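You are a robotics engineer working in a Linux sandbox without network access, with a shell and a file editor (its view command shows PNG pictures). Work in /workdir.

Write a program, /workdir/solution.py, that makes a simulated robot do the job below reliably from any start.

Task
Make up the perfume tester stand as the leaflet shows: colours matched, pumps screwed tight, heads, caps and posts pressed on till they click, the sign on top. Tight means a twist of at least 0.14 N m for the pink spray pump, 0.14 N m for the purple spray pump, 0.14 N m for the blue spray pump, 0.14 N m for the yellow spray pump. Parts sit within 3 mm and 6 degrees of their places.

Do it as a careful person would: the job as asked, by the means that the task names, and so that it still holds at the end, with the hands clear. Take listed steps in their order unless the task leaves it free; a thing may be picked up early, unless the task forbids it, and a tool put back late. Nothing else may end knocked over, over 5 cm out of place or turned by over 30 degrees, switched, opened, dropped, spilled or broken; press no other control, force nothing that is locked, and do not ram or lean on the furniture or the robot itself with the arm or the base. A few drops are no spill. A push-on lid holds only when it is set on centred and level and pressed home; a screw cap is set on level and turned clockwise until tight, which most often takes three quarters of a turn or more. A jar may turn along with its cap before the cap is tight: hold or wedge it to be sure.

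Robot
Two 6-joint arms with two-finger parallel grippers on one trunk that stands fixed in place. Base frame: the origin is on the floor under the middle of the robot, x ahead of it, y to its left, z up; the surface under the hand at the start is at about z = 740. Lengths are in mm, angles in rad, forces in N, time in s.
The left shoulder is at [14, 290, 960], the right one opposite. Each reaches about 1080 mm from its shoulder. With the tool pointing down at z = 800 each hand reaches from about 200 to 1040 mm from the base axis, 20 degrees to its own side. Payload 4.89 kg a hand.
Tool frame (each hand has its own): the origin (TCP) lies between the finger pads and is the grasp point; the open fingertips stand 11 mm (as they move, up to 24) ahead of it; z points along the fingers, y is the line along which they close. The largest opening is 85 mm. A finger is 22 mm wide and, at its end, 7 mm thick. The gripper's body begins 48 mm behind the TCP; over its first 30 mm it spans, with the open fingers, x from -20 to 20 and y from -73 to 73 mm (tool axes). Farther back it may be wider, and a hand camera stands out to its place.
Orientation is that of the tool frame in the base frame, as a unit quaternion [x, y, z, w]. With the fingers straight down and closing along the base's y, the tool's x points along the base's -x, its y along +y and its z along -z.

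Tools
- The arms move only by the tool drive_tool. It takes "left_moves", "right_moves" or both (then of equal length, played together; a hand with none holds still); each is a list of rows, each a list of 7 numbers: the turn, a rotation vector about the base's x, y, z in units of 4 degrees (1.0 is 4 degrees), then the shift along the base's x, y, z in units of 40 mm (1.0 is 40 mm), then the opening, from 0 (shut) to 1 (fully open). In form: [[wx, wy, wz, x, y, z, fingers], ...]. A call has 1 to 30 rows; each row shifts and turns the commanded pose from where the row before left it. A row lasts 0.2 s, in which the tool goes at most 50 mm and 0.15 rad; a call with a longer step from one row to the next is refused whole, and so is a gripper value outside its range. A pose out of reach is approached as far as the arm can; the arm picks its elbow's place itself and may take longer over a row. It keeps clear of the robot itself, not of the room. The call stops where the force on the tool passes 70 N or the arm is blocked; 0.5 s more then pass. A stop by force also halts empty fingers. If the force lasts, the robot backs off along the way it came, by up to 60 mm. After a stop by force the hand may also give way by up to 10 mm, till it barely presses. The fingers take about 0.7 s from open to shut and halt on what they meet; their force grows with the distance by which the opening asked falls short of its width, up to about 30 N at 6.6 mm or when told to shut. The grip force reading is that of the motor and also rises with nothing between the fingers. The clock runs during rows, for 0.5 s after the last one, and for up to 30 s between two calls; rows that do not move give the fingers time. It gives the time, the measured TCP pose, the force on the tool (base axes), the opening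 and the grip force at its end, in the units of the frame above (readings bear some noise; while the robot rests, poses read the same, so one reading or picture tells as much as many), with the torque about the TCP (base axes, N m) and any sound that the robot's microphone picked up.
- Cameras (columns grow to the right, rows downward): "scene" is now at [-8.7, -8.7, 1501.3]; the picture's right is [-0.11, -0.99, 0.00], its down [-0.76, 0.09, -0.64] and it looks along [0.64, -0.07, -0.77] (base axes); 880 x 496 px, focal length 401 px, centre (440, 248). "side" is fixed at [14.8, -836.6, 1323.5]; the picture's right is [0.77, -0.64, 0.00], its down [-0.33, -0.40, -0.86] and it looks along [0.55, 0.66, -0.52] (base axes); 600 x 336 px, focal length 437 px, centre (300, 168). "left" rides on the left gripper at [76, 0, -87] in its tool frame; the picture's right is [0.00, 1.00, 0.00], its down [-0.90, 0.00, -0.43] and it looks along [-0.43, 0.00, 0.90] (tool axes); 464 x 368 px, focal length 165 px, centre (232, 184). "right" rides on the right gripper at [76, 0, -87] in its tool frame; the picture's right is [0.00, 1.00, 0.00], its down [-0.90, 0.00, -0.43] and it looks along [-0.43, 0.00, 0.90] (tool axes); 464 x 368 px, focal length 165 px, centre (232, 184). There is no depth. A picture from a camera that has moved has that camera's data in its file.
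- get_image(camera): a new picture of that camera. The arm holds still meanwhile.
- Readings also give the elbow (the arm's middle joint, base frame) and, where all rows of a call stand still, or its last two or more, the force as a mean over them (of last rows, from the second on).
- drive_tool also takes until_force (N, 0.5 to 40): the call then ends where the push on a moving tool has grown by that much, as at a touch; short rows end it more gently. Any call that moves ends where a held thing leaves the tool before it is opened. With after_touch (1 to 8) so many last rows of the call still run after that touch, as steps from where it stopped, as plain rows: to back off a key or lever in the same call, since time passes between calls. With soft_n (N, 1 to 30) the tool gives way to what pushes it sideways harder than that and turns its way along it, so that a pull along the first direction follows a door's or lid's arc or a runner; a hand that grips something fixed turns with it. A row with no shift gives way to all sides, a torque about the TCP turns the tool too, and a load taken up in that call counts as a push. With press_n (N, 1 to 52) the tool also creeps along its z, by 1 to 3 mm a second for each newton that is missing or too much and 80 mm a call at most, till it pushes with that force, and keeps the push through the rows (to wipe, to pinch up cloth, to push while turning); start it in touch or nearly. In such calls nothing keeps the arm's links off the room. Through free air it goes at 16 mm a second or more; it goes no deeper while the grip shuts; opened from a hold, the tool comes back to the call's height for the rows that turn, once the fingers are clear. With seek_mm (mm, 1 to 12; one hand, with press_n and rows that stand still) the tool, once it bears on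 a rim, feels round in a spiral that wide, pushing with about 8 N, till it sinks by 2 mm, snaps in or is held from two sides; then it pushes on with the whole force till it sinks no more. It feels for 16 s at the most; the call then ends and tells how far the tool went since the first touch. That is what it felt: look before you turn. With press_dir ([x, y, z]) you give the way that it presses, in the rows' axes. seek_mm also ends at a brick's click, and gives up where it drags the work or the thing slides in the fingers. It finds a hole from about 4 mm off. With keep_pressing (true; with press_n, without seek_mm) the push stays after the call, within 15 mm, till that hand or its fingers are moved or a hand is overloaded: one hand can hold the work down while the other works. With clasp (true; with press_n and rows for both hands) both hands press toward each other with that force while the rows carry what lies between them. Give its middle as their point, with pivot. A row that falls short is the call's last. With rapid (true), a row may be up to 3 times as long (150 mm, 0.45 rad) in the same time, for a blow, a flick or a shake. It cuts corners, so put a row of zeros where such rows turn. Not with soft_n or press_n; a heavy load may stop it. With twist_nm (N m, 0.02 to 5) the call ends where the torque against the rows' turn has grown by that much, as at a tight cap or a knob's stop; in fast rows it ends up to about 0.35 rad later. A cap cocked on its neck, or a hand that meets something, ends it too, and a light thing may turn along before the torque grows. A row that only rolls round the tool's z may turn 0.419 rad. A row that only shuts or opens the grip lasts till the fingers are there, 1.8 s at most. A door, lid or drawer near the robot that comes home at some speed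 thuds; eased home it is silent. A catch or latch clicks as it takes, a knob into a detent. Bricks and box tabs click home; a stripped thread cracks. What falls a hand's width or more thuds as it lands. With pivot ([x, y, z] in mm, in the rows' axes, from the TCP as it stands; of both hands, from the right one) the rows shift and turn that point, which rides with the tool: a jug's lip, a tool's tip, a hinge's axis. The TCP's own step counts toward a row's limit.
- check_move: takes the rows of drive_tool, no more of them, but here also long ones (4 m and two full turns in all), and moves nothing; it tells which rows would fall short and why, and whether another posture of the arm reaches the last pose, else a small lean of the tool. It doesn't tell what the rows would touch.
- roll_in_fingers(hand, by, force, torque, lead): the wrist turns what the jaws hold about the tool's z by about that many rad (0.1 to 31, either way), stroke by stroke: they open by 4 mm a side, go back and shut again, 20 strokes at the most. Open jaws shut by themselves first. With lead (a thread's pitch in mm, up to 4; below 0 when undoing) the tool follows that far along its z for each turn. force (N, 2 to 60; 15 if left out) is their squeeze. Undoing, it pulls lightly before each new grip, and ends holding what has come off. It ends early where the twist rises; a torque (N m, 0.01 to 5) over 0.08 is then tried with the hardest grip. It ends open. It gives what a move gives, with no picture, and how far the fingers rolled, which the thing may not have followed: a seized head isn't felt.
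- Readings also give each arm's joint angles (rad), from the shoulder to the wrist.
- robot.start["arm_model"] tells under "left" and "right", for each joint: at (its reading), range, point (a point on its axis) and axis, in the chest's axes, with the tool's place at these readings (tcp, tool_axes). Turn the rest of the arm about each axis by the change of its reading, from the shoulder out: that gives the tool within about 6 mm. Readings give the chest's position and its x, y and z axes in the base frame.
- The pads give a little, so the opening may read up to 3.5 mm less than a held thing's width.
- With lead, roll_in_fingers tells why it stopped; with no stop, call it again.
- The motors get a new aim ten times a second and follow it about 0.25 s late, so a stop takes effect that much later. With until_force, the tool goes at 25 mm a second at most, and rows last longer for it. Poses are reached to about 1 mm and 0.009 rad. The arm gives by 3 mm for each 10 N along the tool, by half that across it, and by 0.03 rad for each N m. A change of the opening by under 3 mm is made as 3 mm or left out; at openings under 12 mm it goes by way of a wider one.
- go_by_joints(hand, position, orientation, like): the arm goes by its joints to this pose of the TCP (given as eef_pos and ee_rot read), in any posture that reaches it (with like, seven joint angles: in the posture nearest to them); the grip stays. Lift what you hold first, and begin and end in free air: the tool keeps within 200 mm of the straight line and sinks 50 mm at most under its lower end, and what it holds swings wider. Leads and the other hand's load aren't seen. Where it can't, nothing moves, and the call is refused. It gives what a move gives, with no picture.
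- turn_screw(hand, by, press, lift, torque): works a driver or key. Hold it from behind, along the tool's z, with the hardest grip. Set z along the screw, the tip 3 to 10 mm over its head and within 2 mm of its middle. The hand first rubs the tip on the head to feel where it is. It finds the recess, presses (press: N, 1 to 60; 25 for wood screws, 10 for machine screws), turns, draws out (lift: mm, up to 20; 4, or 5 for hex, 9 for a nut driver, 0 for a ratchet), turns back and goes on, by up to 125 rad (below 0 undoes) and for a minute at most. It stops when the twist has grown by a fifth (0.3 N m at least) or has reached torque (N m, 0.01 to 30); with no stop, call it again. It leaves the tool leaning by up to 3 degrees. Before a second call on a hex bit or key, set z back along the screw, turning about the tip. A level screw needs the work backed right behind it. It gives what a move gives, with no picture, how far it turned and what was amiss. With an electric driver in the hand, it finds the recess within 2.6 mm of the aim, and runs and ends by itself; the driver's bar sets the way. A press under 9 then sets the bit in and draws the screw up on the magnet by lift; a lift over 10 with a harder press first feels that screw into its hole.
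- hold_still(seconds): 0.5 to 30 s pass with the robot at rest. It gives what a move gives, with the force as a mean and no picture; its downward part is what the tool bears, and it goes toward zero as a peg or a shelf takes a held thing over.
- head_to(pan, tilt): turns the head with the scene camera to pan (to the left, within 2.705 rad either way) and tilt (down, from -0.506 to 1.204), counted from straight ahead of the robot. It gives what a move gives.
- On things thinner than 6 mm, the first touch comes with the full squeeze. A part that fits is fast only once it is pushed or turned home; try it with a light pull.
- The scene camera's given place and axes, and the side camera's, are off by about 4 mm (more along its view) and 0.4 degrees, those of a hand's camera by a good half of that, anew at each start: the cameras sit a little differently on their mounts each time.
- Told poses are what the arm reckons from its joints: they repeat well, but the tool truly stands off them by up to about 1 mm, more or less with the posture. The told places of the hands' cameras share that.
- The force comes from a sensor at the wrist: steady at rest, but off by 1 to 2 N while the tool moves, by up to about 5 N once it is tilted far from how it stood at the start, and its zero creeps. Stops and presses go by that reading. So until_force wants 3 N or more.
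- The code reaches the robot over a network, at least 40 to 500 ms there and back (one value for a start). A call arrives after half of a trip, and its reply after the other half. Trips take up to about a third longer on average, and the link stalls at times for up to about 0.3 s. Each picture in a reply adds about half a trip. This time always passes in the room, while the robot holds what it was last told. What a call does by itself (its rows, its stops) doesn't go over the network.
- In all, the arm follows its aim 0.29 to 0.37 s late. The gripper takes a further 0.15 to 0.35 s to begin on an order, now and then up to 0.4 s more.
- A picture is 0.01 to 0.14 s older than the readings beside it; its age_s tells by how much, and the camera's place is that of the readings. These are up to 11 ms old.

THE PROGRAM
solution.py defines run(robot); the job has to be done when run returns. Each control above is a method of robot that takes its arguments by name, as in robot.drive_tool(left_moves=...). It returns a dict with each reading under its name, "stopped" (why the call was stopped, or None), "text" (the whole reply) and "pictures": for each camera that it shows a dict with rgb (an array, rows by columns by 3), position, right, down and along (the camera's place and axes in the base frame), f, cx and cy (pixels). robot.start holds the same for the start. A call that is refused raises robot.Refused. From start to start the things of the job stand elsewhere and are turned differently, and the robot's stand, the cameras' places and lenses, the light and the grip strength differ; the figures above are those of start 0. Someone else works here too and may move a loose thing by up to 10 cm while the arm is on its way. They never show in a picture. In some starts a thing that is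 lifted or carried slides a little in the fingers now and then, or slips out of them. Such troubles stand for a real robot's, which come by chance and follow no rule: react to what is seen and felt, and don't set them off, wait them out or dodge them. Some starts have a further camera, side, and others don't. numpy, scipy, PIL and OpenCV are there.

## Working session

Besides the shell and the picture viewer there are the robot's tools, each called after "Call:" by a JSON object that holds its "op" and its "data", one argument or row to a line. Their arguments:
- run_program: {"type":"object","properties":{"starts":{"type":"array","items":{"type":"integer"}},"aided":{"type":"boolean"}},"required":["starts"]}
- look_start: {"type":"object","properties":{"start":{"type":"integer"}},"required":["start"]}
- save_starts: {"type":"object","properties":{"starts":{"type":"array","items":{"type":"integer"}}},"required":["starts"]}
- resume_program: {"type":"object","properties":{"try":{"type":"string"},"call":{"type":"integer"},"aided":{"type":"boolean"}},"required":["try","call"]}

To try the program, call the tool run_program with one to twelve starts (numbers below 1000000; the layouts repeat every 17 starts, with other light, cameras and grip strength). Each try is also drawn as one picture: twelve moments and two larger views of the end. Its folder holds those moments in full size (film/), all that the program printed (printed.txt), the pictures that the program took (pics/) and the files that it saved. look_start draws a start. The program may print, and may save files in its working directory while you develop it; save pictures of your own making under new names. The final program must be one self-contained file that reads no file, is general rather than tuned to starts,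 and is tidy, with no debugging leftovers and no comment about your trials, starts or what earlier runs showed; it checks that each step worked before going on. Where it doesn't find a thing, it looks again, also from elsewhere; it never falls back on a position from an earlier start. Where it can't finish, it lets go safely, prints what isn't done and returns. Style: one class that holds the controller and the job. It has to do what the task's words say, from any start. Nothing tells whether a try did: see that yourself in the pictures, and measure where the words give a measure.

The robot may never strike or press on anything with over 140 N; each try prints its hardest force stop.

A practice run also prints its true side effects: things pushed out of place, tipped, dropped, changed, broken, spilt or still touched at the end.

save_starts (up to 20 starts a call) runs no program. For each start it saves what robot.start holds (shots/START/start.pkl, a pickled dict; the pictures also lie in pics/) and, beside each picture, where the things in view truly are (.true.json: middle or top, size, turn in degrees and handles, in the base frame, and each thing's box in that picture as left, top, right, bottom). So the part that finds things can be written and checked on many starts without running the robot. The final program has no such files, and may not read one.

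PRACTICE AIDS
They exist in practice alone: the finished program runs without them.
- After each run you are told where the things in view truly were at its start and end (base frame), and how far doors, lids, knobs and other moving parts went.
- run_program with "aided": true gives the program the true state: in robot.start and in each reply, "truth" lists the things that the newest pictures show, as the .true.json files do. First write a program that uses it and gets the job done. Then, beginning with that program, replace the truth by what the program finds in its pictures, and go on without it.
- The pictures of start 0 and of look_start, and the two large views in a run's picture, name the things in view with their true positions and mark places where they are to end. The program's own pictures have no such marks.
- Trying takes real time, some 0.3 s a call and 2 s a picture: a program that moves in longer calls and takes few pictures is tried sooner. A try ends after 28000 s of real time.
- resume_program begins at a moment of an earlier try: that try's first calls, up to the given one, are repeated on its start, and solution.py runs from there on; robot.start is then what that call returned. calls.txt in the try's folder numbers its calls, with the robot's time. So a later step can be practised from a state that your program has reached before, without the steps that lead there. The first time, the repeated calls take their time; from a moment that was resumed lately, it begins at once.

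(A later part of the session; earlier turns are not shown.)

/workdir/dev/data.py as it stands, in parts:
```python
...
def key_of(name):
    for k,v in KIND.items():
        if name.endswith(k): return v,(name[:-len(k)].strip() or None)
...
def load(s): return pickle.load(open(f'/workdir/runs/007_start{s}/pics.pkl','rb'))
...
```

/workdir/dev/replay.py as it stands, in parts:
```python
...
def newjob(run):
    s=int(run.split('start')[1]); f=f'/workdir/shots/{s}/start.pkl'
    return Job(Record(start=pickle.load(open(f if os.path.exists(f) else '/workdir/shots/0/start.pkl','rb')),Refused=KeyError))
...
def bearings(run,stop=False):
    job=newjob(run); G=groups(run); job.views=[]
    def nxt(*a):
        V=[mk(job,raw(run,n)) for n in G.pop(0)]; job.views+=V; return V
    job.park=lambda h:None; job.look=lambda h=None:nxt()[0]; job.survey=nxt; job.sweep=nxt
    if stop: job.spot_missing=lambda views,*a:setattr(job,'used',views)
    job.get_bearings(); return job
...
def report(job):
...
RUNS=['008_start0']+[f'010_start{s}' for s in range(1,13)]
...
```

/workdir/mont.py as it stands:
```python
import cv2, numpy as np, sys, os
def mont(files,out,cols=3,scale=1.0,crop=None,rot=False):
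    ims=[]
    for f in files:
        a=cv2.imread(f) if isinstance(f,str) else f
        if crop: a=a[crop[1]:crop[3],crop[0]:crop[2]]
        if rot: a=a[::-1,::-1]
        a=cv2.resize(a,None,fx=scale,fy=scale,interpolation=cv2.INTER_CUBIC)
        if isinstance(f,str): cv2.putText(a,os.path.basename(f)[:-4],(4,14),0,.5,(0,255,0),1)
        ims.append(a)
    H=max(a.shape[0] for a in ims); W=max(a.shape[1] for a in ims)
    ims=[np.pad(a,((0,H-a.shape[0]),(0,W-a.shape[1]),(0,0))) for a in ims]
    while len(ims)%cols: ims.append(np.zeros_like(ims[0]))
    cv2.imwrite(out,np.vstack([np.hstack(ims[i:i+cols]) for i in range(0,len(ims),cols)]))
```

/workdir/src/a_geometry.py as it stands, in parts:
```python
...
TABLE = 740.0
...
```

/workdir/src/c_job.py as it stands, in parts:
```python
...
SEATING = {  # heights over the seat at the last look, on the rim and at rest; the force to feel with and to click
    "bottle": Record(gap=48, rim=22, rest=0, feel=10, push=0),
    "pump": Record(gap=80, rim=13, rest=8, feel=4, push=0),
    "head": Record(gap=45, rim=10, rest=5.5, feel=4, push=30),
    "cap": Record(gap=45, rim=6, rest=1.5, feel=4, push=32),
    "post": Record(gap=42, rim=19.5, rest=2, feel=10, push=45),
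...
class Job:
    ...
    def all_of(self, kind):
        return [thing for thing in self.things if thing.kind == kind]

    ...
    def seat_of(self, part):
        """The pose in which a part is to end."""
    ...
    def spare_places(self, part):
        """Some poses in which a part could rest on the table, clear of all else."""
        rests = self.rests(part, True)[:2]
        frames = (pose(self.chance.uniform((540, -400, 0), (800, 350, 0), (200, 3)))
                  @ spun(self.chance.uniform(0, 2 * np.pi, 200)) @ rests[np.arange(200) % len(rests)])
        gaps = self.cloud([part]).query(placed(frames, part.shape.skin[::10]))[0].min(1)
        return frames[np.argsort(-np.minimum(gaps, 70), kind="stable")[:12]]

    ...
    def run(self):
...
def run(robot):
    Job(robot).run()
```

```bash
cd /workdir; sed -n 400,780p src/c_job.py; cat src/d_dev.py
```

```text
        part.upset = True
        raise RuntimeError("it isn't found")

    def on_seat(self, part, views):
        """Tells whether a lost part has come to rest on its seat, and notes it if so."""
        there = Record(shape=part.shape, frame=nudged(self.seat_of(part), UP * SEATING[part.kind].rest))
        change, support = fit_body(views, [there], (0.5, 0.5, 4, 0, 0, 0), pose(there.frame[:3, 3]))
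        if support > 0.4 and matcher(views, part.shape)((change @ there.frame)[None])[0][0] > 0:
            part.frame, part.known, part.mounted, part.upset = change @ there.frame, True, True, False
        return part.mounted

    def examine(self, part):
        """Finds from close by which way up a part rests."""
        middle = placed(part.frame, part.shape.corners.mean(0)[None])[0]
        views = self.circle_round(middle, 880)
        self.compose(views, [part])
        match, fits = matcher(views, part.shape), []
        centre = part.shape.corners.mean(0)
        starts = [part.frame[None]]
        for rest in self.rests(part, True):
            frames = spins(24) @ rest
            starts.append(nudged(frames, (middle - placed(frames, centre[None])[:, 0]) * (1, 1, 0)))
        found = [climb(match, part.shape, frames, self.chance, 4)[0] for frames in starts]
        found += [pose(place) @ spun(np.pi) @ pose(-place) @ frame for frame in found if abs(frame[2, 2]) < 0.5
                  for place in placed(frame, centre[None])]
        for frame in found:
            there = Record(shape=part.shape, frame=frame)
            change, support = fit_body(views, [there], (2, 2, 0, 0, 0, 0.05), pose(frame[:3, 3]))
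            merit = support + match((change @ frame)[None])[0][0] + 0.04 * (frame[2, 2] > 0.9)
            fits.append((merit, change @ frame))
        part.frame, part.upset = max(fits, key=lambda fit: fit[0])[1], False

    # ------------------------------------------------------------ grasping

    def hold_costs(self, tools, opening, without):
        """For each pose, the cost of the squeeze there and on the way in for the open hand; infinite if too tight."""
        way = drawn_back(tools[:, None], np.array([0, 20, APPROACH])).reshape(-1, 4, 4)
        gaps, lowest = (values.reshape(-1, 3).min(1) for values in self.room(way, opening, without))
        return np.where((gaps > 3) & (lowest > TABLE + 0.5), 6 * ramp(gaps, 10, 3) + 2 * ramp(gaps, 25, 10), np.inf)

    def best_tool(self, tools, opening, without, hands):
        """For each hand, the least cost among the poses, and the number of that pose."""
        costs = np.full((len(hands), len(tools)), np.inf)
        usable = np.flatnonzero(tools[:, 2, 2] < 0.1)
        if len(usable):
            both = np.vstack([tools[usable], drawn_back(tools[usable], 90)])
            costs[:, usable] = [self.strain(hand, both, without).reshape(2, -1).max(0) for hand in hands]
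        usable = np.isfinite(costs).any(0)
        if usable.any():
            costs[:, usable] += self.hold_costs(tools[usable], opening, without)
        costs += self.daring * self.chance.random(costs.shape)
        return list(zip(costs.min(1), costs.argmin(1)))

    def turned(self, part, frames):
        """The poses together with those that look the same for this part."""
        return (np.reshape(frames, (-1, 1, 4, 4)) @ spins(SYMMETRY.get(part.kind, 24))).reshape(-1, 4, 4)

    def plan(self, part, goals):
        """The cheapest hand and grasp for taking a part to one of the goals, or None."""
        best = None
        for height, lean, bite, width, cost in HOLDS[part.kind]:
            point = -28 * (part.kind == "sign"), 0, height
            hold = pose(point) @ pitched(180 + lean) @ pose(UP * (bite - fingertip(width)))
            grasps = self.turned(part, part.frame) @ hold
            grasps = grasps[(abs(grasps[:, 2, 1]) < 0.13) & (grasps[:, 2, 2] < 0.1)]
            if not len(grasps) or best and best.cost < cost:
                continue
            picks = self.best_tool(grasps, width + 12, [part], self.hands)
            drops = self.best_tool(self.turned(part, goals) @ hold, width + 9, [part] + self.column(part), self.hands)
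            for hand, (pick_cost, pick), (drop_cost, _) in zip(self.hands, picks, drops):
                total = cost + pick_cost + drop_cost + 0.7 * hand.parked
                if total < (best.cost if best else np.inf):
                    best = Record(cost=total, hand=hand, hold=hold, width=width, grasp=grasps[pick])
        return best

    def spare_places(self, part):
        """Some poses in which a part could rest on the table, clear of all else."""
        rests = self.rests(part, True)[:2]
        frames = (pose(self.chance.uniform((540, -400, 0), (800, 350, 0), (200, 3)))
                  @ spun(self.chance.uniform(0, 2 * np.pi, 200)) @ rests[np.arange(200) % len(rests)])
        gaps = self.cloud([part]).query(placed(frames, part.shape.skin[::10]))[0].min(1)
        return frames[np.argsort(-np.minimum(gaps, 70), kind="stable")[:12]]

    def grasp_near(self, part, plan):
        """The planned grasp, fitted to where the part is now."""
        grasps = part.frame @ spins(SYMMETRY.get(part.kind, 720)) @ plan.hold
        return grasps[np.argmax((grasps[:, :3, :3] * plan.grasp[:3, :3]).sum((1, 2)))]

    def sight(self, part, hand):
        """Looks at a loose part from close by and measures it. Tells whether it is still about where it was."""
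        view, before = self.look(hand), part.frame
        frame, support, score = self.confirm(part, view, (3, 3, 0, 0, 0, 0.05), pose(before[:3, 3]))
        part.known = support > 0.3 and score > -0.35 and support + score > 0.3
        if part.known:
            part.frame = frame
        self.refresh(view)
        return part.known and norm(part.frame[:3, 3] - before[:3, 3]) < 10

    def fetch(self, part, plan):
        """Takes a part as planned and lifts it."""
        hand, grasp = plan.hand, plan.grasp
        hand.opening = 85
        self.travel(hand, drawn_back(grasp, 100))
        for legs in ([(90, 10), (30, 5)], [(25, 5), (5, 5), (0, 2)]):
            if not self.sight(part, hand):
                raise RuntimeError("it has moved")
            grasp = self.grasp_near(part, plan)
            if hand.opening != plan.width + 12:
                self.set_fingers(hand, plan.width + 12)
            for back, pace in legs:
                if self.drive(hand, drawn_back(grasp, back), pace=pace, rest=1, until_force=5) and back:
                    self.lose(part)
                    raise RuntimeError("the fingers met something")
        self.set_fingers(hand, 0)
        if not -4 < self.width(hand) - plan.width < 1.5:
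            self.lose(part)
            raise RuntimeError("the fingers missed it")
        shift, turn = step_between(np.eye(4), inv(self.tool(hand)) @ grasp)
        hand.load = pose(shift * (1, 0, 1), turn * (0, 1, 0)) @ inv(plan.hold)
        hand.held, hand.grip, part.known = part, self.width(hand), False
        self.measure_load(hand, self.look(hand), (2, 0.4, 0, 0.003, 0.005, 0.003))
        self.drive(hand, nudged(hand.aim, UP * 30), pace=10)

    def measure_load(self, hand, view, spread=(0.1, 0.3, 4, 0.003, 0.02, 0.003)):
        """Finds how the held part sits in the fingers. The spread is for level, across the fingers, and up."""
        part, pivot = hand.held, view.tool @ pose(UP * 15)
        if abs(self.width(hand) - hand.grip) > 4:
            raise RuntimeError("it has slipped out")
        level = unit(np.cross(pivot[:3, 1], UP))
        pivot[:3, :3] = np.transpose([level, pivot[:3, 1], np.cross(level, pivot[:3, 1])])
        frame, support, _ = self.confirm(part, view, spread, pivot, pivot[:3, [2, 0, 1]].T)
        if support > 0.3:
            part.frame, hand.load = frame, inv(view.tool) @ frame

    def goal_for(self, hand, goals):
        """The goal, turned as the part allows, that is handiest for the way the part is held; or None."""
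        part = hand.held
        goals = self.turned(part, goals)
        (cost, index), = self.best_tool(goals @ inv(hand.load), hand.grip + 9, [part] + self.column(part), [hand])
        return goals[index] if np.isfinite(cost) else None

    def release(self, hand):
        """Lets go of what the hand holds, and draws back."""
        if hand.held:
            self.put(hand.held, self.tool(hand) @ hand.load)
        hand.held = None
        if not hand.opening:
            self.set_fingers(hand, round(self.width(hand)) + 10)
        self.drive(hand, drawn_back(hand.aim, APPROACH), pace=15, rest=1)

    def set_down(self, hand):
        """Puts the held part on the table, to be taken anew."""
        part = hand.held
        for _ in range(4):
            if (goal := self.goal_for(hand, self.spare_places(part))) is not None:
                break
        else:
            raise RuntimeError("there is no place to put it")
        self.travel(hand, nudged(goal, UP * 50) @ inv(hand.load))
        self.measure_load(hand, self.look(hand))
        for height, pace in ((40, 10), (10, 5), (-4, 1.5)):
            if self.drive(hand, nudged(goal, UP * height) @ inv(hand.load), pace=pace, until_force=4):
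                break
        self.release(hand)
        self.put(part, goal)

    # ------------------------------------------------------------ assembling

    def sight_seat(self, view, part):
        """Measures the stand, and what a part goes on to, from close by. Gives the part's seat."""
        self.compose([view], [self.stand])
        if self.measure(self.stand, [view], (2, 2, 1.5, 0, 0, 0.01)) < 0.45:
            self.compose([view], [self.stand] + [thing for thing in self.things if thing.mounted])
            self.spot([self.stand], [view], 150)
            raise RuntimeError("the stand isn't where it was")
        kinds = {"pump": ["bottle"], "head": ["pump"], "cap": ["pump", "head"]}.get(part.kind, [])
        below, seat = [self.thing(kind, part.colour) for kind in kinds], self.seat_of(part)
        self.compose([view], below)
        change, support = fit_body([view], below, (0.5, 0.5, 0, 0, 0, 0), pose(seat[:3, 3]))
        return change @ seat if support > 0.3 else seat

    def height(self, hand, seat):
        """How high the held part is over a seat."""
        return (self.tool(hand) @ hand.load - seat)[2, 3]

    def lower(self, hand, seat):
        """Lowers the held part toward a seat until it rests on something. Gives its height over the seat."""
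        seating = SEATING[hand.held.kind]
        legs = [(max(self.height(hand, seat) - 4, seating.rim + 3), 4, 4), (seating.rim + 3, 4, seating.feel),
                (seating.rest - 3, 1.2, seating.feel)]
        for height, pace, force in legs:
            if self.drive(hand, nudged(seat, UP * height) @ inv(hand.load), pace=pace, rest=1, until_force=force):
                break
        return self.height(hand, seat)

    def insert(self, hand, goal):
        """Sets the held part on its seat. Where it stops on the rim, it is lifted and tried a little to the side."""
        part, seating = hand.held, SEATING[hand.held.kind]
        seat, spin, self.clicked = goal, inv(self.seat_of(part)) @ goal, False
        self.travel(hand, nudged(seat, UP * (seating.gap + 10)) @ inv(hand.load))
        for gap in (seating.gap, None):
            view = self.look(hand)
            self.measure_load(hand, view)
            seat = self.sight_seat(view, part) @ spin
            if gap:
                self.drive(hand, nudged(seat, UP * gap) @ inv(hand.load), rest=1)
        shifts = np.vstack([np.zeros(3), 1.3 * spins(6)[[0, 3, 1, 4, 2, 5], :3, 0]])
        shifts += 0.3 * self.daring * self.chance.uniform(-1, 1, 3) * (1, 1, 0)
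        inside, heights = (seating.rim + seating.rest) / 2, []
        for shift in shifts:
            heights.append(self.lower(hand, nudged(seat, shift)))
            if not inside < heights[-1] < seating.rim + 6:
                break
            self.drive(hand, nudged(hand.aim, UP * (seating.rim + 7 - heights[-1])))
        else:
            heights.append(self.lower(hand, nudged(seat, shifts[np.argmin(heights)])))
        if heights[-1] > max(inside, seating.rest + 6.5):
            raise RuntimeError("it doesn't go in")
        if seating.push and not self.push(hand, heights[-1] + 1, seating.push):
            self.measure_load(hand, self.look(hand))
            if self.height(hand, seat) > 4:
                raise RuntimeError("it doesn't go on")
        part.mounted, part.fast = True, self.clicked if seating.push else part.kind != "pump"
        self.release(hand)
        part.frame = nudged(self.seat_of(part) @ spin, UP * seating.rest * (not part.fast))

    def push(self, hand, depth, force):
        """Pushes down until it clicks, the force is reached or the depth is used up. Tells whether it clicked."""
        start = hand.aim
        for step in np.arange(3, depth + force / 2.3, 3):
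            if self.clicked or self.reading[hand.name + "_ft_force"][2] > force:
                break
            self.drive(hand, nudged(start, UP * -step), pace=1)
        self.drive(hand, nudged(hand.aim, UP * max(self.tool(hand)[2, 3] - hand.aim[2, 3], 0)))
        return self.clicked

    def inspect(self, part, hand):
        """Checks by sight that a part is on its seat. Gives the seat, and the part's height over it."""
        if hand.opening < 50:
            self.set_fingers(hand, 50)
        view = self.look(hand)
        seat = self.sight_seat(view, part)
        frame, support, score = self.confirm(part, view, (0.4, 0.4, 4, 0, 0, 0.02), pose(part.frame[:3, 3]))
        if support < 0.25 or support + score < 0:
            self.lose(part)
            raise RuntimeError("it isn't on its seat")
        return seat, (frame - seat)[2, 3]

    def from_above(self, part, tips, opening):
        """Brings a hand over a mounted part. Gives the hand, and its pose with the tips at that height on the part."""
        holds = spins(24) @ pose(UP * (tips + fingertip(opening))) @ DOWN
        choices = self.best_tool(at_height(self.seat_of(part), part.frame[2, 3]) @ holds, opening,
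                                 [part] + self.column(part), self.hands)
        cost, hand, hold = min([(cost + 2 * hand.parked, hand, holds[index])
                                for hand, (cost, index) in zip(self.hands, choices)], key=lambda one: one[0])
        if not np.isfinite(cost):
            raise RuntimeError("there is no room over it")
        hand.opening = 50
        self.travel(hand, drawn_back(at_height(self.seat_of(part), part.frame[2, 3]) @ hold, APPROACH))
        seat, height = self.inspect(part, hand)
        tool = nudged(seat, UP * np.clip(height, 0, SEATING[part.kind].rim)) @ hold
        self.set_fingers(hand, opening)
        self.drive(hand, drawn_back(tool, APPROACH - 15), pace=10, rest=1)
        return hand, tool

    def press(self, part):
        """Presses a part home with the shut fingertips."""
        top, force = part.shape.corners[:, 2].max(), 50 if SEATING[part.kind].push else 15
        hand, tool = self.from_above(part, top, 0)
        self.clicked = False
        for back, pace in ((5, 5), (-10, 1.2)):
            if self.drive(hand, drawn_back(tool, back), pace=pace, until_force=5):
                break
        part.fast = self.push(hand, 8, force) or not SEATING[part.kind].push
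        self.drive(hand, drawn_back(tool, APPROACH), pace=15, rest=1)
        return hand

    def screw(self, pump):
        """Turns a pump down until the twist is well over what counts as tight."""
        hand, tool = self.from_above(pump, 4, 42)
        if self.drive(hand, tool, pace=4, rest=1, until_force=6):
            raise RuntimeError("the fingers met something")
        self.set_fingers(hand, 0)
        if abs(self.width(hand) - 28.5) > 3:
            raise RuntimeError("the fingers missed it")
        for _ in range(5):
            self.reading = self.robot.roll_in_fingers(hand=hand.name, by=8, force=30, torque=TWIST, lead=3)
            pump.fast = "torque asked" in (self.reading["stopped"] or "")
            if pump.fast:
                break
        hand.aim = self.tool(hand)
        self.set_fingers(hand, 44)
        self.release(hand)
        return hand

    def mount(self, part, plan):
        """Takes a part to its seat, makes it fast and checks it, going on from the state that it is in."""
        hand = self.holder(part)
        if not part.mounted:
            if not hand:
                hand = plan.hand
                self.fetch(part, plan)
            elif part.tries % 2 == 0:
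                return self.set_down(hand)
            if (goal := self.goal_for(hand, self.seat_of(part))) is None:
                return self.set_down(hand)
            self.insert(hand, goal)
        if not (part.fast and hand):
            hand = self.screw(part) if part.kind == "pump" else self.press(part)
        if not part.fast:
            raise RuntimeError("it doesn't get fast")
        part.frame = at_height(part.frame, self.seat_of(part)[2, 3])
        if self.inspect(part, hand)[1] > 3.5 and not SEATING[part.kind].push:
            part.fast = False
            raise RuntimeError("it sits too high")
        part.done = True

    def recover(self):
        """After a trouble: notes a lost load, and opens and draws back the empty hands."""
        for hand in self.hands:
            hand.aim = self.tool(hand)
            if hand.held and abs(self.width(hand) - hand.grip) > 4:
                hand.held.frame = hand.aim @ hand.load
                self.lose(hand.held)
                hand.held = None
            if not (hand.parked or hand.held):
                self.release(hand)

    def attempt(self, name, action, *arguments):
        """Does something, and gets clear again if it goes wrong. Tells whether it went well."""
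        try:
            action(*arguments)
            return True
        except (RuntimeError, self.robot.Refused) as trouble:
            print(f"{name}: {trouble}")
        for _ in range(2):
            with contextlib.suppress(RuntimeError, self.robot.Refused):
                self.recover()
                break
        return False

    def do_step(self, parts):
        """Mounts the parts of one step of the leaflet, the handiest first. Tells whether all are done."""
        while left := [part for part in parts if not part.done and part.tries < TRIES]:
            self.daring = min(part.tries for part in left)
            begun = [part for part in left if part.mounted or self.holder(part)]
            lost = [part for part in left if not part.known]
            if begun:
                part, plan = begun[0], None
            elif lost:
                lost[0].tries += not self.attempt(lost[0].name, self.locate, lost[0])
                continue
            else:
                plans = [(part, self.plan(part, self.seat_of(part))) for part in left]
                part, plan = min(plans, key=lambda one: one[1].cost + 3 * one[0].tries if one[1] else np.inf)
                if not (plan := plan or self.plan(part, self.spare_places(part))):
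                    print(f"{part.name}: there is no way to take it")
                    part.tries, part.known = part.tries + 1, False
                    continue
            self.daring = part.tries
            self.attempt(part.name, self.mount, part, plan)
            part.tries += 1
            if part.tries >= TRIES and self.holder(part):
                break
        return all(part.done for part in parts)

    def run(self):
        for self.daring in range(3):
            if self.attempt("the table", self.get_bearings):
                all(self.do_step(self.all_of(kind)) for kind in SEATING)
                break
        for hand in self.hands:
            if hand.held:
                self.attempt(hand.held.name, self.set_down, hand)
            self.attempt("the hands", self.park, hand)
        left = [thing.name for thing in self.things if thing.kind in SEATING and not thing.done]
        print("Not done: " + ", ".join(left) if left else "The stand is made up.")


def run(robot):
    Job(robot).run()
import time as _time, traceback as _tb, pickle as _pk, os as _os, re as _re
np.set_printoptions(precision=2, suppress=True, linewidth=250)
def _s(a):
    if isinstance(a, Record):
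        if hasattr(a, 'hold'): return f"plan({a.hand.name} cost={a.cost:.1f} w={a.width} lean={np.degrees(np.arctan2(a.hold[0,2]*-1,-a.hold[2,2])):.0f} at={_s(a.grasp)})"
        if hasattr(a, 'rgb'): return f"v{getattr(a,'n','')}"
        return getattr(a, 'name', 'rec')
    if isinstance(a, np.ndarray) and a.shape == (4, 4): return f"{a[:3,3]}z{a[:3,2]}y{np.degrees(np.arctan2(-a[0,1],a[1,1])):.1f}"
    if isinstance(a, np.ndarray): return str(a) if a.size < 12 else f"arr{a.shape}"
    if isinstance(a, (list, tuple)): return '[' + ','.join(_s(b) for b in a[:6]) + (f'..{len(a)}' if len(a) > 6 else '') + ']'
    if isinstance(a, float): return f"{a:.2f}"
    return str(a)
_L = Record(depth=0, n=0, calls=0, f=None, job=None, views=[])
def _log(*a):
    print(f"{_L.job.reading['time_s']:6.1f} #{_L.calls}", ' ' * _L.depth + ' '.join(str(b) for b in a), file=_L.f, flush=True)
class _Robot:
    def __init__(s, r): s.r = r; s.start = r.start; s.Refused = r.Refused
    def __getattr__(s, name):
        def call(**k):
            r = getattr(s.r, name)(**k); _L.calls += 1
            if name not in ('get_image', 'check_move'):
                h = k.get('hand') or ('left' if 'left_moves' in k else 'right'); rows = k.get(h + '_moves', [])
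                known = ('time_s', 'left_', 'right_', 'chest', 'head pan')
                t = [l for l in r['text'].split('\n') if l and not l.startswith(known)]
                _log('>', name[:5], h[0], len(rows), {a: b for a, b in k.items() if 'moves' not in a and a != 'hand'} or '', r[h + '_eef_pos'], 'F', r[h + '_ft_force'], 'Tz', r[h + '_wrist_torque'][2], 'w', r[h + '_gripper_width'], r[h + '_finger_force'], t or '')
            elif r.get('truth'): _L.truth = r['truth']
            return r
        return call
def _overlay(v, items, name):
    a = cv2.resize(v.rgb[..., ::-1].copy(), None, fx=2, fy=2, interpolation=cv2.INTER_CUBIC)
    for sh, T in items:
        C = inv(v.frame) @ T; e = edges_in(v, sh, C)
        for q in (pixel_of(v, placed(C, e[:, 0])) + .5) * 2 - .5: cv2.circle(a, tuple(int(u) for u in np.round(q)), 0, (0, 255, 0), -1)
    cv2.imwrite(name, a, [cv2.IMWRITE_JPEG_QUALITY, 88])
def _flush(job):
    for v, held in _L.views[-1:]:
        if v.hand:
            w = copy.copy(v); wipe(w); items = [(t.shape, t.frame) for t in job.around()]
            if held and v.hand.held is held: items.append((held.shape, v.tool @ v.hand.load))
            for it in items: draw(w, *it)
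            _overlay(w, items, f'v/{v.n:03d}.jpg')
    _L.views = []
def _trace(name, after=None, quiet=False):
    f = getattr(Job, name)
    def g(self, *a, **k):
        t = _time.process_time(); pre = after(self, a, None, None) if after else None
        if not quiet: _log(name, ' '.join(_s(b) for b in a))
        _L.depth += 1
        try: r = f(self, *a, **k)
        except Exception as e:
            _L.depth -= 1; _log('!!', name, repr(e)); raise
        _L.depth -= 1
        if quiet: _log(name, ' '.join(_s(b) for b in a), '->', _s(r), after(self, a, r, pre) if after else '', f'{_time.process_time()-t:.1f}s')
        return r
    setattr(Job, name, g)
def _d(A, B): s, w = step_between(A, B); return f"d{s} r{np.degrees(w)}"
for _n in ('get_bearings', 'locate', 'fetch', 'insert', 'release', 'press', 'screw', 'mount', 'recover', 'park', 'from_above', 'set_down', 'lose'):
    if hasattr(Job, _n): _trace(_n)
for _n in ('plan', 'search', 'push', 'lower', 'sight', 'on_seat'):
    if hasattr(Job, _n): _trace(_n, quiet=True)
def _fr(s, a, r, pre): return a[0].frame if pre is None else _d(pre, a[0].frame) + ' ' + _s(a[0].frame)
_trace('measure', _fr, True); _trace('examine', _fr, True)
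def _wrap(name, text):
    f = getattr(Job, name)
    def g(self, *a, **k):
        r = f(self, *a, **k); _log(name, text(self, a, r)); return r
    setattr(Job, name, g)
_wrap('confirm', lambda s, a, r: f"{a[0].name} v{a[1].n} sup {r[1]:.2f} col {r[2]:.2f} {_d(inv(a[3]) @ a[3], inv(a[3]) @ r[0] @ inv(a[0].frame) @ a[3])}")
_wrap('sight_seat', lambda s, a, r: f"{a[1].name} {(r - s.seat_of(a[1]))[:3, 3]}")
_wrap('inspect', lambda s, a, r: f"{a[0].name} h {r[1]:.2f}")
_trace('calibrate', lambda s, a, r, pre: 0 if pre is None else f"{_d(np.eye(4), a[0].twist)} sag {a[0].sag:.2f} {_s(s.stand.frame)}", True)
_look, _drive = Job.look, Job.drive
def _look2(self, hand=None):
    v = _look(self, hand); v.n = _L.n; _L.n += 1; _log('look', v.n)
    _L.views.append((v, hand and hand.held))
    _pk.dump(dict(png=cv2.imencode('.png', v.rgb)[1], told=v.told, frame=v.frame, focal=v.focal, centre=v.centre, hand=hand and hand.name, tool=hand and v.tool, width=hand and self.width(hand), held=hand and hand.held and [t is hand.held for t in self.things].index(True), load=hand and hand.load, grey=np.median(self.greys[hand.name if hand else 'scene'] or [np.full(3, 90.0)], 0), things=[(t.kind, t.colour, t.frame, t.known, t.mounted) for t in self.things], truth=getattr(_L, 'truth', None)), open(f'v/{v.n:03d}.pkl', 'wb'))
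    return v
def _drive2(self, *a, **k):
    _flush(self); return _drive(self, *a, **k)
Job.look, Job.drive = _look2, _drive2
def run(robot):
    _os.makedirs('v', exist_ok=True); _L.f = open('log.txt', 'w'); t0 = _time.time()
    job = _L.job = Job(_Robot(robot))
    try: job.run()
    except Exception: _log(_tb.format_exc()); print(_tb.format_exc()[-600:])
    _log('END real', round(_time.time() - t0), 'cpu', round(_time.process_time()))
```

```bash
cd /workdir; ls; ls runs | tail -30; cat dev/rv.py; cat /tmp/p.py; cat dev/tr.py; cat lg.py; cat z.py; cat dev/replay.py
```

```text
build.py
dev
lg.py
mont.py
pics
runs
shots
solution.py
src
st.py
start0
view
z.py
002_start0
003_start0
004_start0
004_start3
005_start0
006_start0
007_start1
007_start10
007_start14
007_start16
007_start2
007_start3
007_start6
007_start7
008_start0
008_start1
009_start0
010_start1
010_start10
010_start11
010_start12
010_start2
010_start3
010_start4
010_start5
010_start6
010_start7
010_start8
010_start9
import sys,pickle; sys.path[:0]=['/workdir','/workdir/src','/workdir/dev']
from data import *
import functools
shape_of=functools.cache(shape_of)
def rv(run,n):
    d=pickle.load(open(f'/workdir/runs/{run}/v/{n:03d}.pkl','rb'))
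    rgb=cv2.imdecode(d['png'],1)
    v=Record(rgb=rgb,size=np.array(rgb.shape[1::-1]),told=d['told'],frame=d['frame'],focal=d['focal'],centre=d['centre'],hand_depth=np.full(rgb.shape[:2],np.inf,'f4'),d=Record(**d))
    wipe(v)
    if d['hand']: draw(v,gripper(round(d['width'])),d['tool']); v.hand_depth=v.depth
    wipe(v); sort_colours(v,d['grey'])
    v.T={}
    for k,c,F,kn,m in d['things']:
        if kn: v.T[(k,c) if (k,c) not in v.T else (k,2)]=F
    v.held=d['things'][d['held']][:2] if d['held'] else None
    return v
def comp(v,without=()):
    wipe(v)
    for key,F in v.T.items():
        if key not in without: draw(v,shape_of(key[0],key[1] if key[1]!=2 else None),F)
    if v.held and v.held not in without: draw(v,shape_of(*v.held),v.d.tool@v.d.load)
def zoom(f,cx,cy,w,h,s=2.5):
    a=cv2.imread(f); return cv2.resize(a[2*cy-h:2*cy+h,2*cx-w:2*cx+w],None,fx=s,fy=s,interpolation=cv2.INTER_CUBIC)
import sys,pickle,time; sys.path[:0]=['/workdir','/workdir/src','/workdir/dev']
from c_job import *
from rv import rv
np.set_printoptions(precision=2,suppress=True,linewidth=220)
start=pickle.load(open('/workdir/shots/0/start.pkl','rb'))
job=Job(Record(start=start,Refused=KeyError))
v=rv('008_start0',58)
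for t,(k,c,F,kn,m) in zip(job.things,v.d.things): t.frame,t.known,t.mounted=F,kn,m
for c in COLOURS: job.pockets[c]=tuple((inv(job.stand.frame)@job.thing('bottle',c).frame)[:2,3])
rng=np.random.default_rng(1)
for kind in ('head','cap','post','sign'):
    part=job.all_of(kind)[0]; keep=part.frame
    for r,rest in enumerate(job.rests(part,True)):
        out=[]
        for i in range(6):
            P=job.spare_places(part)[0]
            part.frame=pose(P[:3,3]*(1,1,0))@spun(rng.uniform(0,7))@rest
            t=time.time(); p=job.plan(part,job.seat_of(part)); tag=''
            if not p: p=job.plan(part,job.spare_places(part)); tag='R'
            out.append(f"{tag}{p.cost:.0f}/{np.degrees(np.arctan2(-p.hold[0,2],-p.hold[2,2])):.0f}({time.time()-t:.0f}s)" if p else 'none')
        print(kind,r,*out)
    part.frame=keep
import sys; sys.path[:0]=['/workdir/dev']
from replay import *
def tr(run,ns,name):
    for n in ns:
        d=raw(run,n)
        for t in d['truth'] or []:
            if t['name'].startswith(name):
                print(n,t['centre'],'yaw',t['yaw'],'tilt',t.get('tilt'),'in tool',(inv(d['tool'])@[*t['centre'],1])[:3].round(1),'w',d['width'])
if __name__=='__main__': tr(sys.argv[1],range(int(sys.argv[2]),int(sys.argv[3])+1),sys.argv[4])
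import sys,re
# lg.py run from to [drop-regex]
run,a,b=sys.argv[1],int(sys.argv[2]),int(sys.argv[3]); drop=sys.argv[4] if len(sys.argv)>4 else '^$'; keep=sys.argv[5] if len(sys.argv)>5 else '.'
for l in open(f'/workdir/runs/{run}/log.txt'):
    m=re.match(r'\s*[\d.]+ #(\d+)\s+(.*)',l)
    if not m:
        print(l.rstrip()); continue
    if not a<=int(m[1])<=b: continue
    t=m[2]
    t=re.sub(r'"(left|right) joints allow[^"]*"(, )?','',t).replace(' []','')
    t=re.sub(r'stopped in row (\d+) \(\w+ hand\): the force on the tool changed by as much as was asked[^\'"]*',r'TOUCH\1',t)
    t=re.sub(r'z\[ ?-?0\. +-?0\. +-?1\. *\]','',t); t=re.sub(r' +',' ',t).replace('[ ','[').replace(' ]',']'); t=re.sub(r' \d+\.\ds$','',t)
    t=re.sub(r"'stops so far[^']*'(, )?",'',t).replace(' []','').replace("'s line, as far along as the tool got",'')
    t=t.replace("'until_force': ",'uf').replace('> drive','>'); t=re.sub(r' Tz -?0\.0\d?','',t); t=re.sub(r'(\d)\.(?=[ \]])',r'\1',t); t=re.sub(r'\[v\d+,v\d+,[^\]]*\]','[vs]',t)
    if re.search(drop,t) or not re.search(keep,t): continue
    print(m[1],t[:230])
import sys; sys.path[:0]=['/workdir']
import cv2; from mont import mont
# z.py cols w h cy run:n,n,n ...
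cols,w,h,cy=map(int,sys.argv[1:5]); ims=[]
for a in sys.argv[5:]:
    run,ns=a.split(':')
    for n in ns.split(','):
        im=cv2.imread(f'/workdir/runs/{run}/v/{int(n):03d}.jpg'); im=im[max(2*cy-h//2,0):2*cy+h//2,464-w//2:464+w//2].copy(); cv2.putText(im,f'{run[9:]}:{n}',(3,14),0,.5,(0,255,255),1); ims.append(im)
mont(ims,'/workdir/view/a.png',cols)
import sys,pickle,re,time,glob,os; sys.path[:0]=['/workdir','/workdir/src','/workdir/dev']
from data import *
from c_job import *
import c_job
def raw(run,n): return pickle.load(open(f'/workdir/runs/{run}/v/{n:03d}.pkl','rb'))
def mk(job,d):
    rgb=cv2.imdecode(d['png'],1); hand=next((h for h in job.hands if h.name==d['hand']),None)
    v=Record(rgb=rgb,size=np.array(rgb.shape[1::-1]),told=d['told'],frame=d['told'],focal=d['focal'],centre=d['centre'],hand_depth=np.full(rgb.shape[:2],np.inf,'f4'),hand=hand,tool=d['tool'],d=Record(**d))
    wipe(v)
    if hand:
        job.align(v); draw(v,gripper(round(d['width'])),d['tool']); v.hand_depth=v.depth
    g=table_colour(v); G=job.greys.setdefault(d['hand'] or 'scene',[])
    if g is not None: G.append(g)
    sort_colours(v,np.median(G,0) if G else np.full(3,90.))
    return v
def newjob(run):
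    s=int(run.split('start')[1]); f=f'/workdir/shots/{s}/start.pkl'
    return Job(Record(start=pickle.load(open(f if os.path.exists(f) else '/workdir/shots/0/start.pkl','rb')),Refused=KeyError))
def groups(run):
    G=[[]]
    for l in open(f'/workdir/runs/{run}/log.txt'):
        m=re.search(r'look (\d+)',l)
        if m: G[-1].append(int(m[1]))
        elif re.search('search the (leaflet|stand)| calibrate ',l) and G[-1]:
            G.append([])
            if len(G)==5: break
    return G[:4]
def bearings(run,stop=False):
    job=newjob(run); G=groups(run); job.views=[]
    def nxt(*a):
        V=[mk(job,raw(run,n)) for n in G.pop(0)]; job.views+=V; return V
    job.park=lambda h:None; job.look=lambda h=None:nxt()[0]; job.survey=nxt; job.sweep=nxt
    if stop: job.spot_missing=lambda views,*a:setattr(job,'used',views)
    job.get_bearings(); return job
def truth_of(views):
    T={}
    for v in views:
        for t in v.d.truth or []:
            if key_of(t['name']): T.setdefault(key_of(t['name']),true_pose(t))
    return T
def report(job):
    T=truth_of(job.views); bad=[]; E=[]
    for t in job.things:
        if t.frame is None or not t.known: bad.append(t.name+' none'); continue
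        if t.kind=='post':
            if abs(t.frame[2,3]-765.5)>2: bad.append(f'post {t.frame[:3,3].round()}')
        F=T.get((t.kind,t.colour))
        if F is None: continue
        e=norm(F[:3,3]-t.frame[:3,3]); a=np.degrees(np.arccos(np.clip(F[:3,2]@t.frame[:3,2],-1,1))); E.append(e)
        if t.kind=='bottle': a=abs((np.degrees(np.arctan2(*(F[:3,:3].T@t.frame[:3,0])[1::-1]))+45)%90-45)
        if e>5 or a>10: bad.append(f'{t.name} {e:.0f}mm {a:.0f}d')
    return f'med {np.median(E):.1f} n={len(E)}',bad
RUNS=['008_start0']+[f'010_start{s}' for s in range(1,13)]
def one(run):
    t=time.process_time(); job=bearings(run); return run,*report(job),f'{time.process_time()-t:.0f}s'
if __name__=='__main__':
    import multiprocessing as mp
    with mp.Pool(2) as p:
        for r in p.imap(one,sys.argv[1:] or RUNS): print(*r,flush=True)
```

```bash
cd /workdir; cat dev/data.py; ls shots; ls shots/3 shots/3/pics; python - <<'E'
import json,glob
for f in sorted(glob.glob('/workdir/shots/3/pics/*.true.json'))[:1]:
    d=json.load(open(f)); print(json.dumps(d)[:2500])
E
```

```text
import sys,pickle,time,glob; sys.path[:0]=['/workdir','/workdir/src']
from mont import mont
import numpy as np
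np.set_printoptions(precision=2,suppress=True,linewidth=220)
from a_geometry import *
KIND={'tester stand':'stand','scent sign':'sign','perfume bottle':'bottle','spray pump':'pump','spray head':'head','dust cap':'cap'}
def key_of(name):
    for k,v in KIND.items():
        if name.endswith(k): return v,(name[:-len(k)].strip() or None)
def true_pose(t):
    kind,col=key_of(t['name']); c=np.array(t['centre']); R=spun(np.radians(t['yaw']))
    if kind=='pump' and t['tilt']>45: R=R@pitched(90); c=c+R[:3,2]*10
    elif kind=='pump': c=c+UP*10
    else: c[2]=t['foot_top_z'][0]
    return nudged(R,c)
def truths(P):
    T={}
    for p in P:
        for t in p.get('truth') or []:
            if key_of(t['name']): T.setdefault(key_of(t['name']),true_pose(t))
    return T
SETS=(1,2,3,6,7,10,14,16)
def load(s): return pickle.load(open(f'/workdir/runs/007_start{s}/pics.pkl','rb'))
from b_sight import *
MOUNT=pose((76,0,-87)); a=np.arcsin(0.43); MOUNT[:3,:3]=np.transpose([[0,1,0],[-np.cos(a),0,-np.sin(a)],[-np.sin(a),0,np.cos(a)]])
def overlay(v,items,scale=3,crop=None,at=None):
    a=cv2.resize(v.rgb[...,::-1].copy(),None,fx=scale,fy=scale,interpolation=cv2.INTER_CUBIC); U=[]
    for sh,T in items:
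        C=inv(v.frame)@T; uv=pixel_of(v,placed(C,edges_in(v,sh,C)[:,0])); U.append(uv)
        for q in (uv+.5)*scale-.5: cv2.circle(a,tuple(np.round(q).astype(int)),0 if scale<5 else 1,(0,255,0),-1)
    if crop:
        U=np.vstack(U+[np.empty((0,2))]); c=(U.min(0)+U.max(0))/2*scale if len(U) else np.array([0,0])
        if at is not None: c=np.array(at)*scale
        a=cv2.getRectSubPix(a,(crop,crop),(round(c[0])+.5*(1-crop%2),round(c[1])+.5*(1-crop%2)))
    return a
0
1
10
11
12
13
14
15
16
2
3
4
5
6
7
8
9
shots/3:
pics
start.pkl

shots/3/pics:
000_left.json
000_left.png
000_left.true.json
000_right.json
000_right.png
000_right.true.json
000_scene.json
000_scene.png
000_scene.true.json
000_side.json
000_side.png
000_side.true.json
{"time_s": 0.0, "things": [{"name": "tester stand", "centre": [661.0, -83.0, 755.0], "size": [290.0, 132.0, 30.0], "yaw": -90.0, "tilt": 0, "foot_top_z": [740.0, 770.0], "box": [7, 119, 156, 177]}, {"name": "pink perfume bottle", "centre": [948.0, 255.0, 782.0], "size": [36.0, 36.0, 85.0], "yaw": 93.0, "tilt": 0, "foot_top_z": [740.0, 825.0], "box": [222, 231, 235, 258]}, {"name": "purple perfume bottle", "centre": [578.0, 305.0, 782.0], "size": [36.0, 36.0, 85.0], "yaw": 80.0, "tilt": 0, "foot_top_z": [740.0, 825.0], "box": [241, 101, 264, 124]}, {"name": "blue perfume bottle", "centre": [550.0, 126.0, 782.0], "size": [36.0, 36.0, 85.0], "yaw": -92.0, "tilt": 0, "foot_top_z": [740.0, 825.0], "box": [146, 85, 178, 108]}, {"name": "yellow perfume bottle", "centre": [795.0, 360.0, 782.0], "size": [36.0, 36.0, 85.0], "yaw": 124.0, "tilt": 0, "foot_top_z": [740.0, 825.0], "box": [257, 187, 279, 215]}, {"name": "scent sign", "centre": [847.0, -46.0, 765.0], "size": [270.0, 18.0, 50.0], "yaw": -112.0, "tilt": 0, "foot_top_z": [740.0, 790.0], "box":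 [64, 192, 174, 228]}, {"name": "pink spray pump", "centre": [788.0, -580.0, 755.0], "size": [29.0, 29.0, 90.0], "yaw": -69.0, "tilt": 90, "foot_top_z": [740.0, 769.0]}, {"name": "pink spray head", "centre": [571.0, -491.0, 748.0], "size": [16.0, 16.0, 16.0], "yaw": 90.0, "tilt": 0, "foot_top_z": [740.0, 756.0]}, {"name": "pink dust cap", "centre": [534.0, -11.0, 756.0], "size": [28.0, 28.0, 32.0], "yaw": -152.0, "tilt": 0, "foot_top_z": [740.0, 772.0], "box": [89, 80, 113, 97]}, {"name": "purple spray pump", "centre": [699.0, -463.0, 755.0], "size": [29.0, 29.0, 90.0], "yaw": -152.0, "tilt": 90, "foot_top_z": [740.0, 769.0]}, {"name": "purple spray head", "centre": [594.0, -607.0, 748.0], "size": [16.0, 16.0, 16.0], "yaw": -178.0, "tilt": 0, "foot_top_z": [740.0, 756.0]}, {"name": "purple dust cap", "centre": [855.0, -428.0, 756.0], "size": [28.0, 28.0, 32.0], "yaw": -174.0, "tilt": 0, "foot_top_z": [740.0, 772.0], "box": [0, 208, 8, 218]}, {"name": "blue spray pump", "centre": [530.0, -195.0, 755.0], "size": [29.0, 29.0, 90.0], "yaw": -133.0, "tilt": 90, "foot_top_z": [740.0, 769.0], "box": [0, 70, 37, 104]}, {"name": "blue spray head", "centre": [831.0, -360.0, 748.0], "size": [16.0, 16.0, 16.0], "yaw": 42.0, "tilt": 0, "foot_top_z": [740.0, 756.0], "box": [12, 202, 24, 210]}, {"name": "blue dust cap", "centre": [697.0, -377.0, 756.0], "size": [28.0, 28.0, 32.0], "yaw": -54.0, "tilt": 0, "foot_top_z": [740.0, 772.0]
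```

```bash
cd /workdir; cat > dev/layouts.py <<'E'
import sys,json,glob; sys.path[:0]=['/workdir/dev']
from replay import *
def truth_all(s):
    T={}
    for f in glob.glob(f'/workdir/shots/{s}/pics/*.true.json'):
        for t in json.load(open(f))['things']: T.setdefault(t['name'],t)
    return T
if __name__=='__main__':
    for s in range(17):
        T=truth_all(s); print(s,len(T),[n for n in T if not key_of(n)], 'stand',T['tester stand']['centre'][:2],T['tester stand']['yaw'])
E
python dev/layouts.py; cat runs/010_start2/printed.txt | head -60
```

```text
0 16 [] stand [540.0, -130.0] 104.0
1 16 [] stand [621.0, 43.0] -89.0
2 16 [] stand [662.0, -50.0] -90.0
3 16 [] stand [661.0, -83.0] -90.0
4 16 [] stand [586.0, -85.0] -92.0
5 16 [] stand [583.0, 10.0] -64.0
6 16 [] stand [706.0, -164.0] -78.0
7 16 [] stand [538.0, -38.0] -87.0
8 16 [] stand [644.0, 31.0] -100.0
9 16 [] stand [473.0, -118.0] -101.0
10 16 [] stand [509.0, -46.0] 84.0
11 16 [] stand [676.0, -90.0] 99.0
12 16 [] stand [527.0, -113.0] -93.0
13 16 [] stand [435.0, -109.0] -90.0
14 16 [] stand [615.0, -104.0] -5.0
15 16 [] stand [537.0, -47.0] -138.0
16 16 [] stand [678.0, 11.0] 176.0
pink pump: there is no way to take it
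pink pump: there is no way to take it
pink pump: there is no way to take it
pink pump: there is no way to take it
pink pump: there is no way to take it
pink pump: there is no way to take it
pink pump: there is no way to take it
blue pump: the fingers met something
purple pump: there is no way to take it
purple pump: there is no way to take it
purple pump: there is no way to take it
purple pump: there is no way to take it
purple pump: the arm fell short
purple pump: there is no way to take it
purple pump: there is no way to take it
blue pump: there is no way to take it
blue pump: there is no way to take it
blue pump: there is no way to take it
blue pump: there is no way to take it
blue pump: there is no way to take it
blue pump: there is no way to take it
yellow pump: there is no way to take it
yellow pump: there is no way to take it
yellow pump: there is no way to take it
yellow pump: there is no way to take it
yellow pump: there is no way to take it
yellow pump: there is no way to take it
yellow pump: there is no way to take it
Not done: the sign, the post, the post, pink pump, purple pump, blue pump, yellow pump, pink cap, purple cap, blue cap, yellow cap, pink head, purple head, blue head, yellow head
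```

```bash
cd /workdir; export OMP_NUM_THREADS=1 OPENBLAS_NUM_THREADS=1; cat > dev/mkstates.py <<'E'
import sys; sys.path[:0]=['/workdir/dev']
from replay import *
def one(run):
    job=bearings(run)
    pickle.dump(dict(things=[(t.kind,t.colour,t.frame,t.known) for t in job.things],pockets=job.pockets),open(f'/workdir/dev/state{run.split("start")[1]}.pkl','wb'))
    return run,*report(job)
if __name__=='__main__':
    import multiprocessing as mp
    with mp.Pool(2) as p:
        for r in p.imap(one,sys.argv[1:] or RUNS): print(*r,flush=True)
E
time python dev/mkstates.py
cat > dev/simplan.py <<'E'
import sys; sys.path[:0]=['/workdir/dev']
from replay import *
def state(s):
    job=newjob(f'start{s}'); d=pickle.load(open(f'/workdir/dev/state{s}.pkl','rb'))
    for t,(k,c,F,kn) in zip(job.things,d['things']): t.frame,t.known=F,kn
    job.pockets=d['pockets']; job.floor=TABLE+100
    return job
def lean(p): return round(np.degrees(np.arctan2(-p.hold[0,2],-p.hold[2,2])))
def sim(s):
    job=state(s); out=[]; t0=time.process_time()
    for kind in SEATING:
        left=job.all_of(kind); o=[]
        while left:
            plans=[(p,job.plan(p,job.seat_of(p))) for p in left]
            part,plan=min(plans,key=lambda one:one[1].cost if one[1] else np.inf); tag=''
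            if not plan: plan=job.plan(part,job.spare_places(part)); tag='R'
            o.append(f"{tag}{plan.hand.name[0]}{plan.cost:.0f}/{lean(plan)}" if plan else f'NONE({part.name}{part.frame[:2,3].round()})')
            part.frame,part.mounted=job.seat_of(part),True; left=[p for p in left if p is not part]
        out.append(kind[:2]+': '+' '.join(o))
    return s,' | '.join(out),f'{time.process_time()-t0:.0f}s'
if __name__=='__main__':
    import multiprocessing as mp
    with mp.Pool(2) as p:
        for r in p.imap(sim,[int(a) for a in sys.argv[1:]] or range(13)): print(*r,flush=True)
E
time python dev/simplan.py
```

```text
008_start0 med 1.6 n=17 []
010_start1 med 1.0 n=16 []
010_start2 med 1.9 n=16 ['pink pump 14mm 87d', 'blue pump 13mm 91d']
010_start3 med 1.3 n=18 []
010_start4 med 1.0 n=16 []
010_start5 med 1.1 n=16 []
010_start6 med 1.2 n=16 []
010_start7 med 1.2 n=16 []
010_start8 med 1.6 n=17 []
010_start9 med 1.6 n=17 []
010_start10 med 1.3 n=17 []
010_start11 med 1.9 n=16 ['pink cap 5mm 0d']
010_start12 med 0.9 n=16 []
0 bo: l0/0 l0/0 r0/0 l1/0 | pu: r1/-45 r4/-45 r4/-45 l5/-45 | he: r0/0 r0/0 r0/0 r2/0 | ca: r0/0 r0/0 r0/0 r0/0 | po: l0/0 l2/0 | si: l1/0 18s
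1 bo: l0/0 l0/0 l0/0 l0/0 | pu: r1/-45 r3/-45 r3/-45 r6/0 | he: l0/0 r0/0 r1/0 r2/0 | ca: r0/0 r0/0 r0/0 r1/0 | po: l0/0 l0/0 | si: l0/0 20s
2 bo: l0/0 l0/0 l0/0 l1/0 | pu: NONE(pink pump[556. -43.]) r2/-45 NONE(purple pump[ 789. -233.]) NONE(yellow pump[ 679. -280.]) | he: r0/0 r0/0 r1/0 r4/0 | ca: r0/0 r0/0 r0/0 r0/0 | po: l0/0 Rl7/90 | si: r0/0 24s
3 bo: l0/0 l1/0 l1/0 l4/-45 | pu: r2/-45 l4/-45 r6/-45 Rr5/90 | he: r0/0 r0/0 r0/0 r1/0 | ca: r0/0 r0/0 l0/0 r1/0 | po: l0/0 Rl7/90 | si: r0/0 22s
4 bo: l0/0 l0/0 l1/0 r1/0 | pu: r2/-45 l6/-45 r11/-45 Rr10/90 | he: r0/0 r0/0 r0/0 r1/0 | ca: r0/0 r0/0 r0/0 r1/0 | po: l0/0 l2/0 | si: r0/0 21s
5 bo: l0/0 l0/0 l0/0 l2/0 | pu: r3/-45 r1/-45 r7/-45 Rr4/90 | he: r0/0 r0/0 r0/0 r2/0 | ca: r0/0 r0/0 r0/0 r0/0 | po: l0/0 l0/0 | si: l0/0 19s
6 bo: r0/0 l0/0 r0/0 r1/0 | pu: r2/-45 r3/-45 Rr5/90 Rr4/90 | he: r0/0 r0/0 r1/0 r7/0 | ca: r0/0 r0/0 r0/0 r0/0 | po: l1/0 Rl7/90 | si: l5/-45 23s
7 bo: l0/0 r0/0 l0/0 l1/0 | pu: r1/-45 r9/90 Rr4/90 Rr5/90 | he: r0/0 r0/0 r0/0 r0/0 | ca: r0/0 r0/0 r0/0 r0/0 | po: l0/0 l1/0 | si: l0/0 22s
8 bo: l0/0 l0/0 l0/0 l0/0 | pu: r1/-45 r3/-45 r4/-45 Rr3/90 | he: r0/0 r0/0 r0/0 r1/0 | ca: l0/0 r0/0 r1/0 r2/0 | po: l0/0 l1/0 | si: l0/0 17s
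9 bo: l0/0 l0/0 r0/0 l5/-45 | pu: r2/-45 r3/-45 r3/-45 NONE(purple pump[ 702. -424.]) | he: r0/0 r0/0 r0/0 NONE(pink head[ 411. -428.]) | ca: r0/0 r0/0 r4/45 r6/0 | po: l0/0 l1/0 | si: r0/0 31s
10 bo: r0/0 l0/0 l0/0 r5/-45 | pu: r1/-45 r10/90 Rr3/90 Rr4/90 | he: r0/0 r0/0 r0/0 r0/0 | ca: r0/0 r0/0 r0/0 r1/0 | po: l0/0 l1/0 | si: r0/0 20s
11 bo: r0/0 r1/0 r1/0 l1/0 | pu: r3/-45 NONE(pink pump[ 920. -382.]) Rr4/90 Rr4/90 | he: r0/0 r0/0 r0/0 r1/0 | ca: r0/0 r0/0 r0/0 r0/0 | po: l0/0 Rl7/90 | si: r0/0 22s
12 bo: r0/0 r0/0 r1/0 l1/0 | pu: r2/-45 l5/-45 r7/90 r13/45 | he: r0/0 r0/0 r0/0 NONE(pink head[ 408. -481.]) | ca: r0/0 r0/0 r0/0 r0/0 | po: l0/0 r2/0 | si: r0/0 25s
real	1m44.319s
user	3m8.135s
sys	0m4.107s

real	2m28.871s
user	4m45.866s
sys	0m1.777s
```

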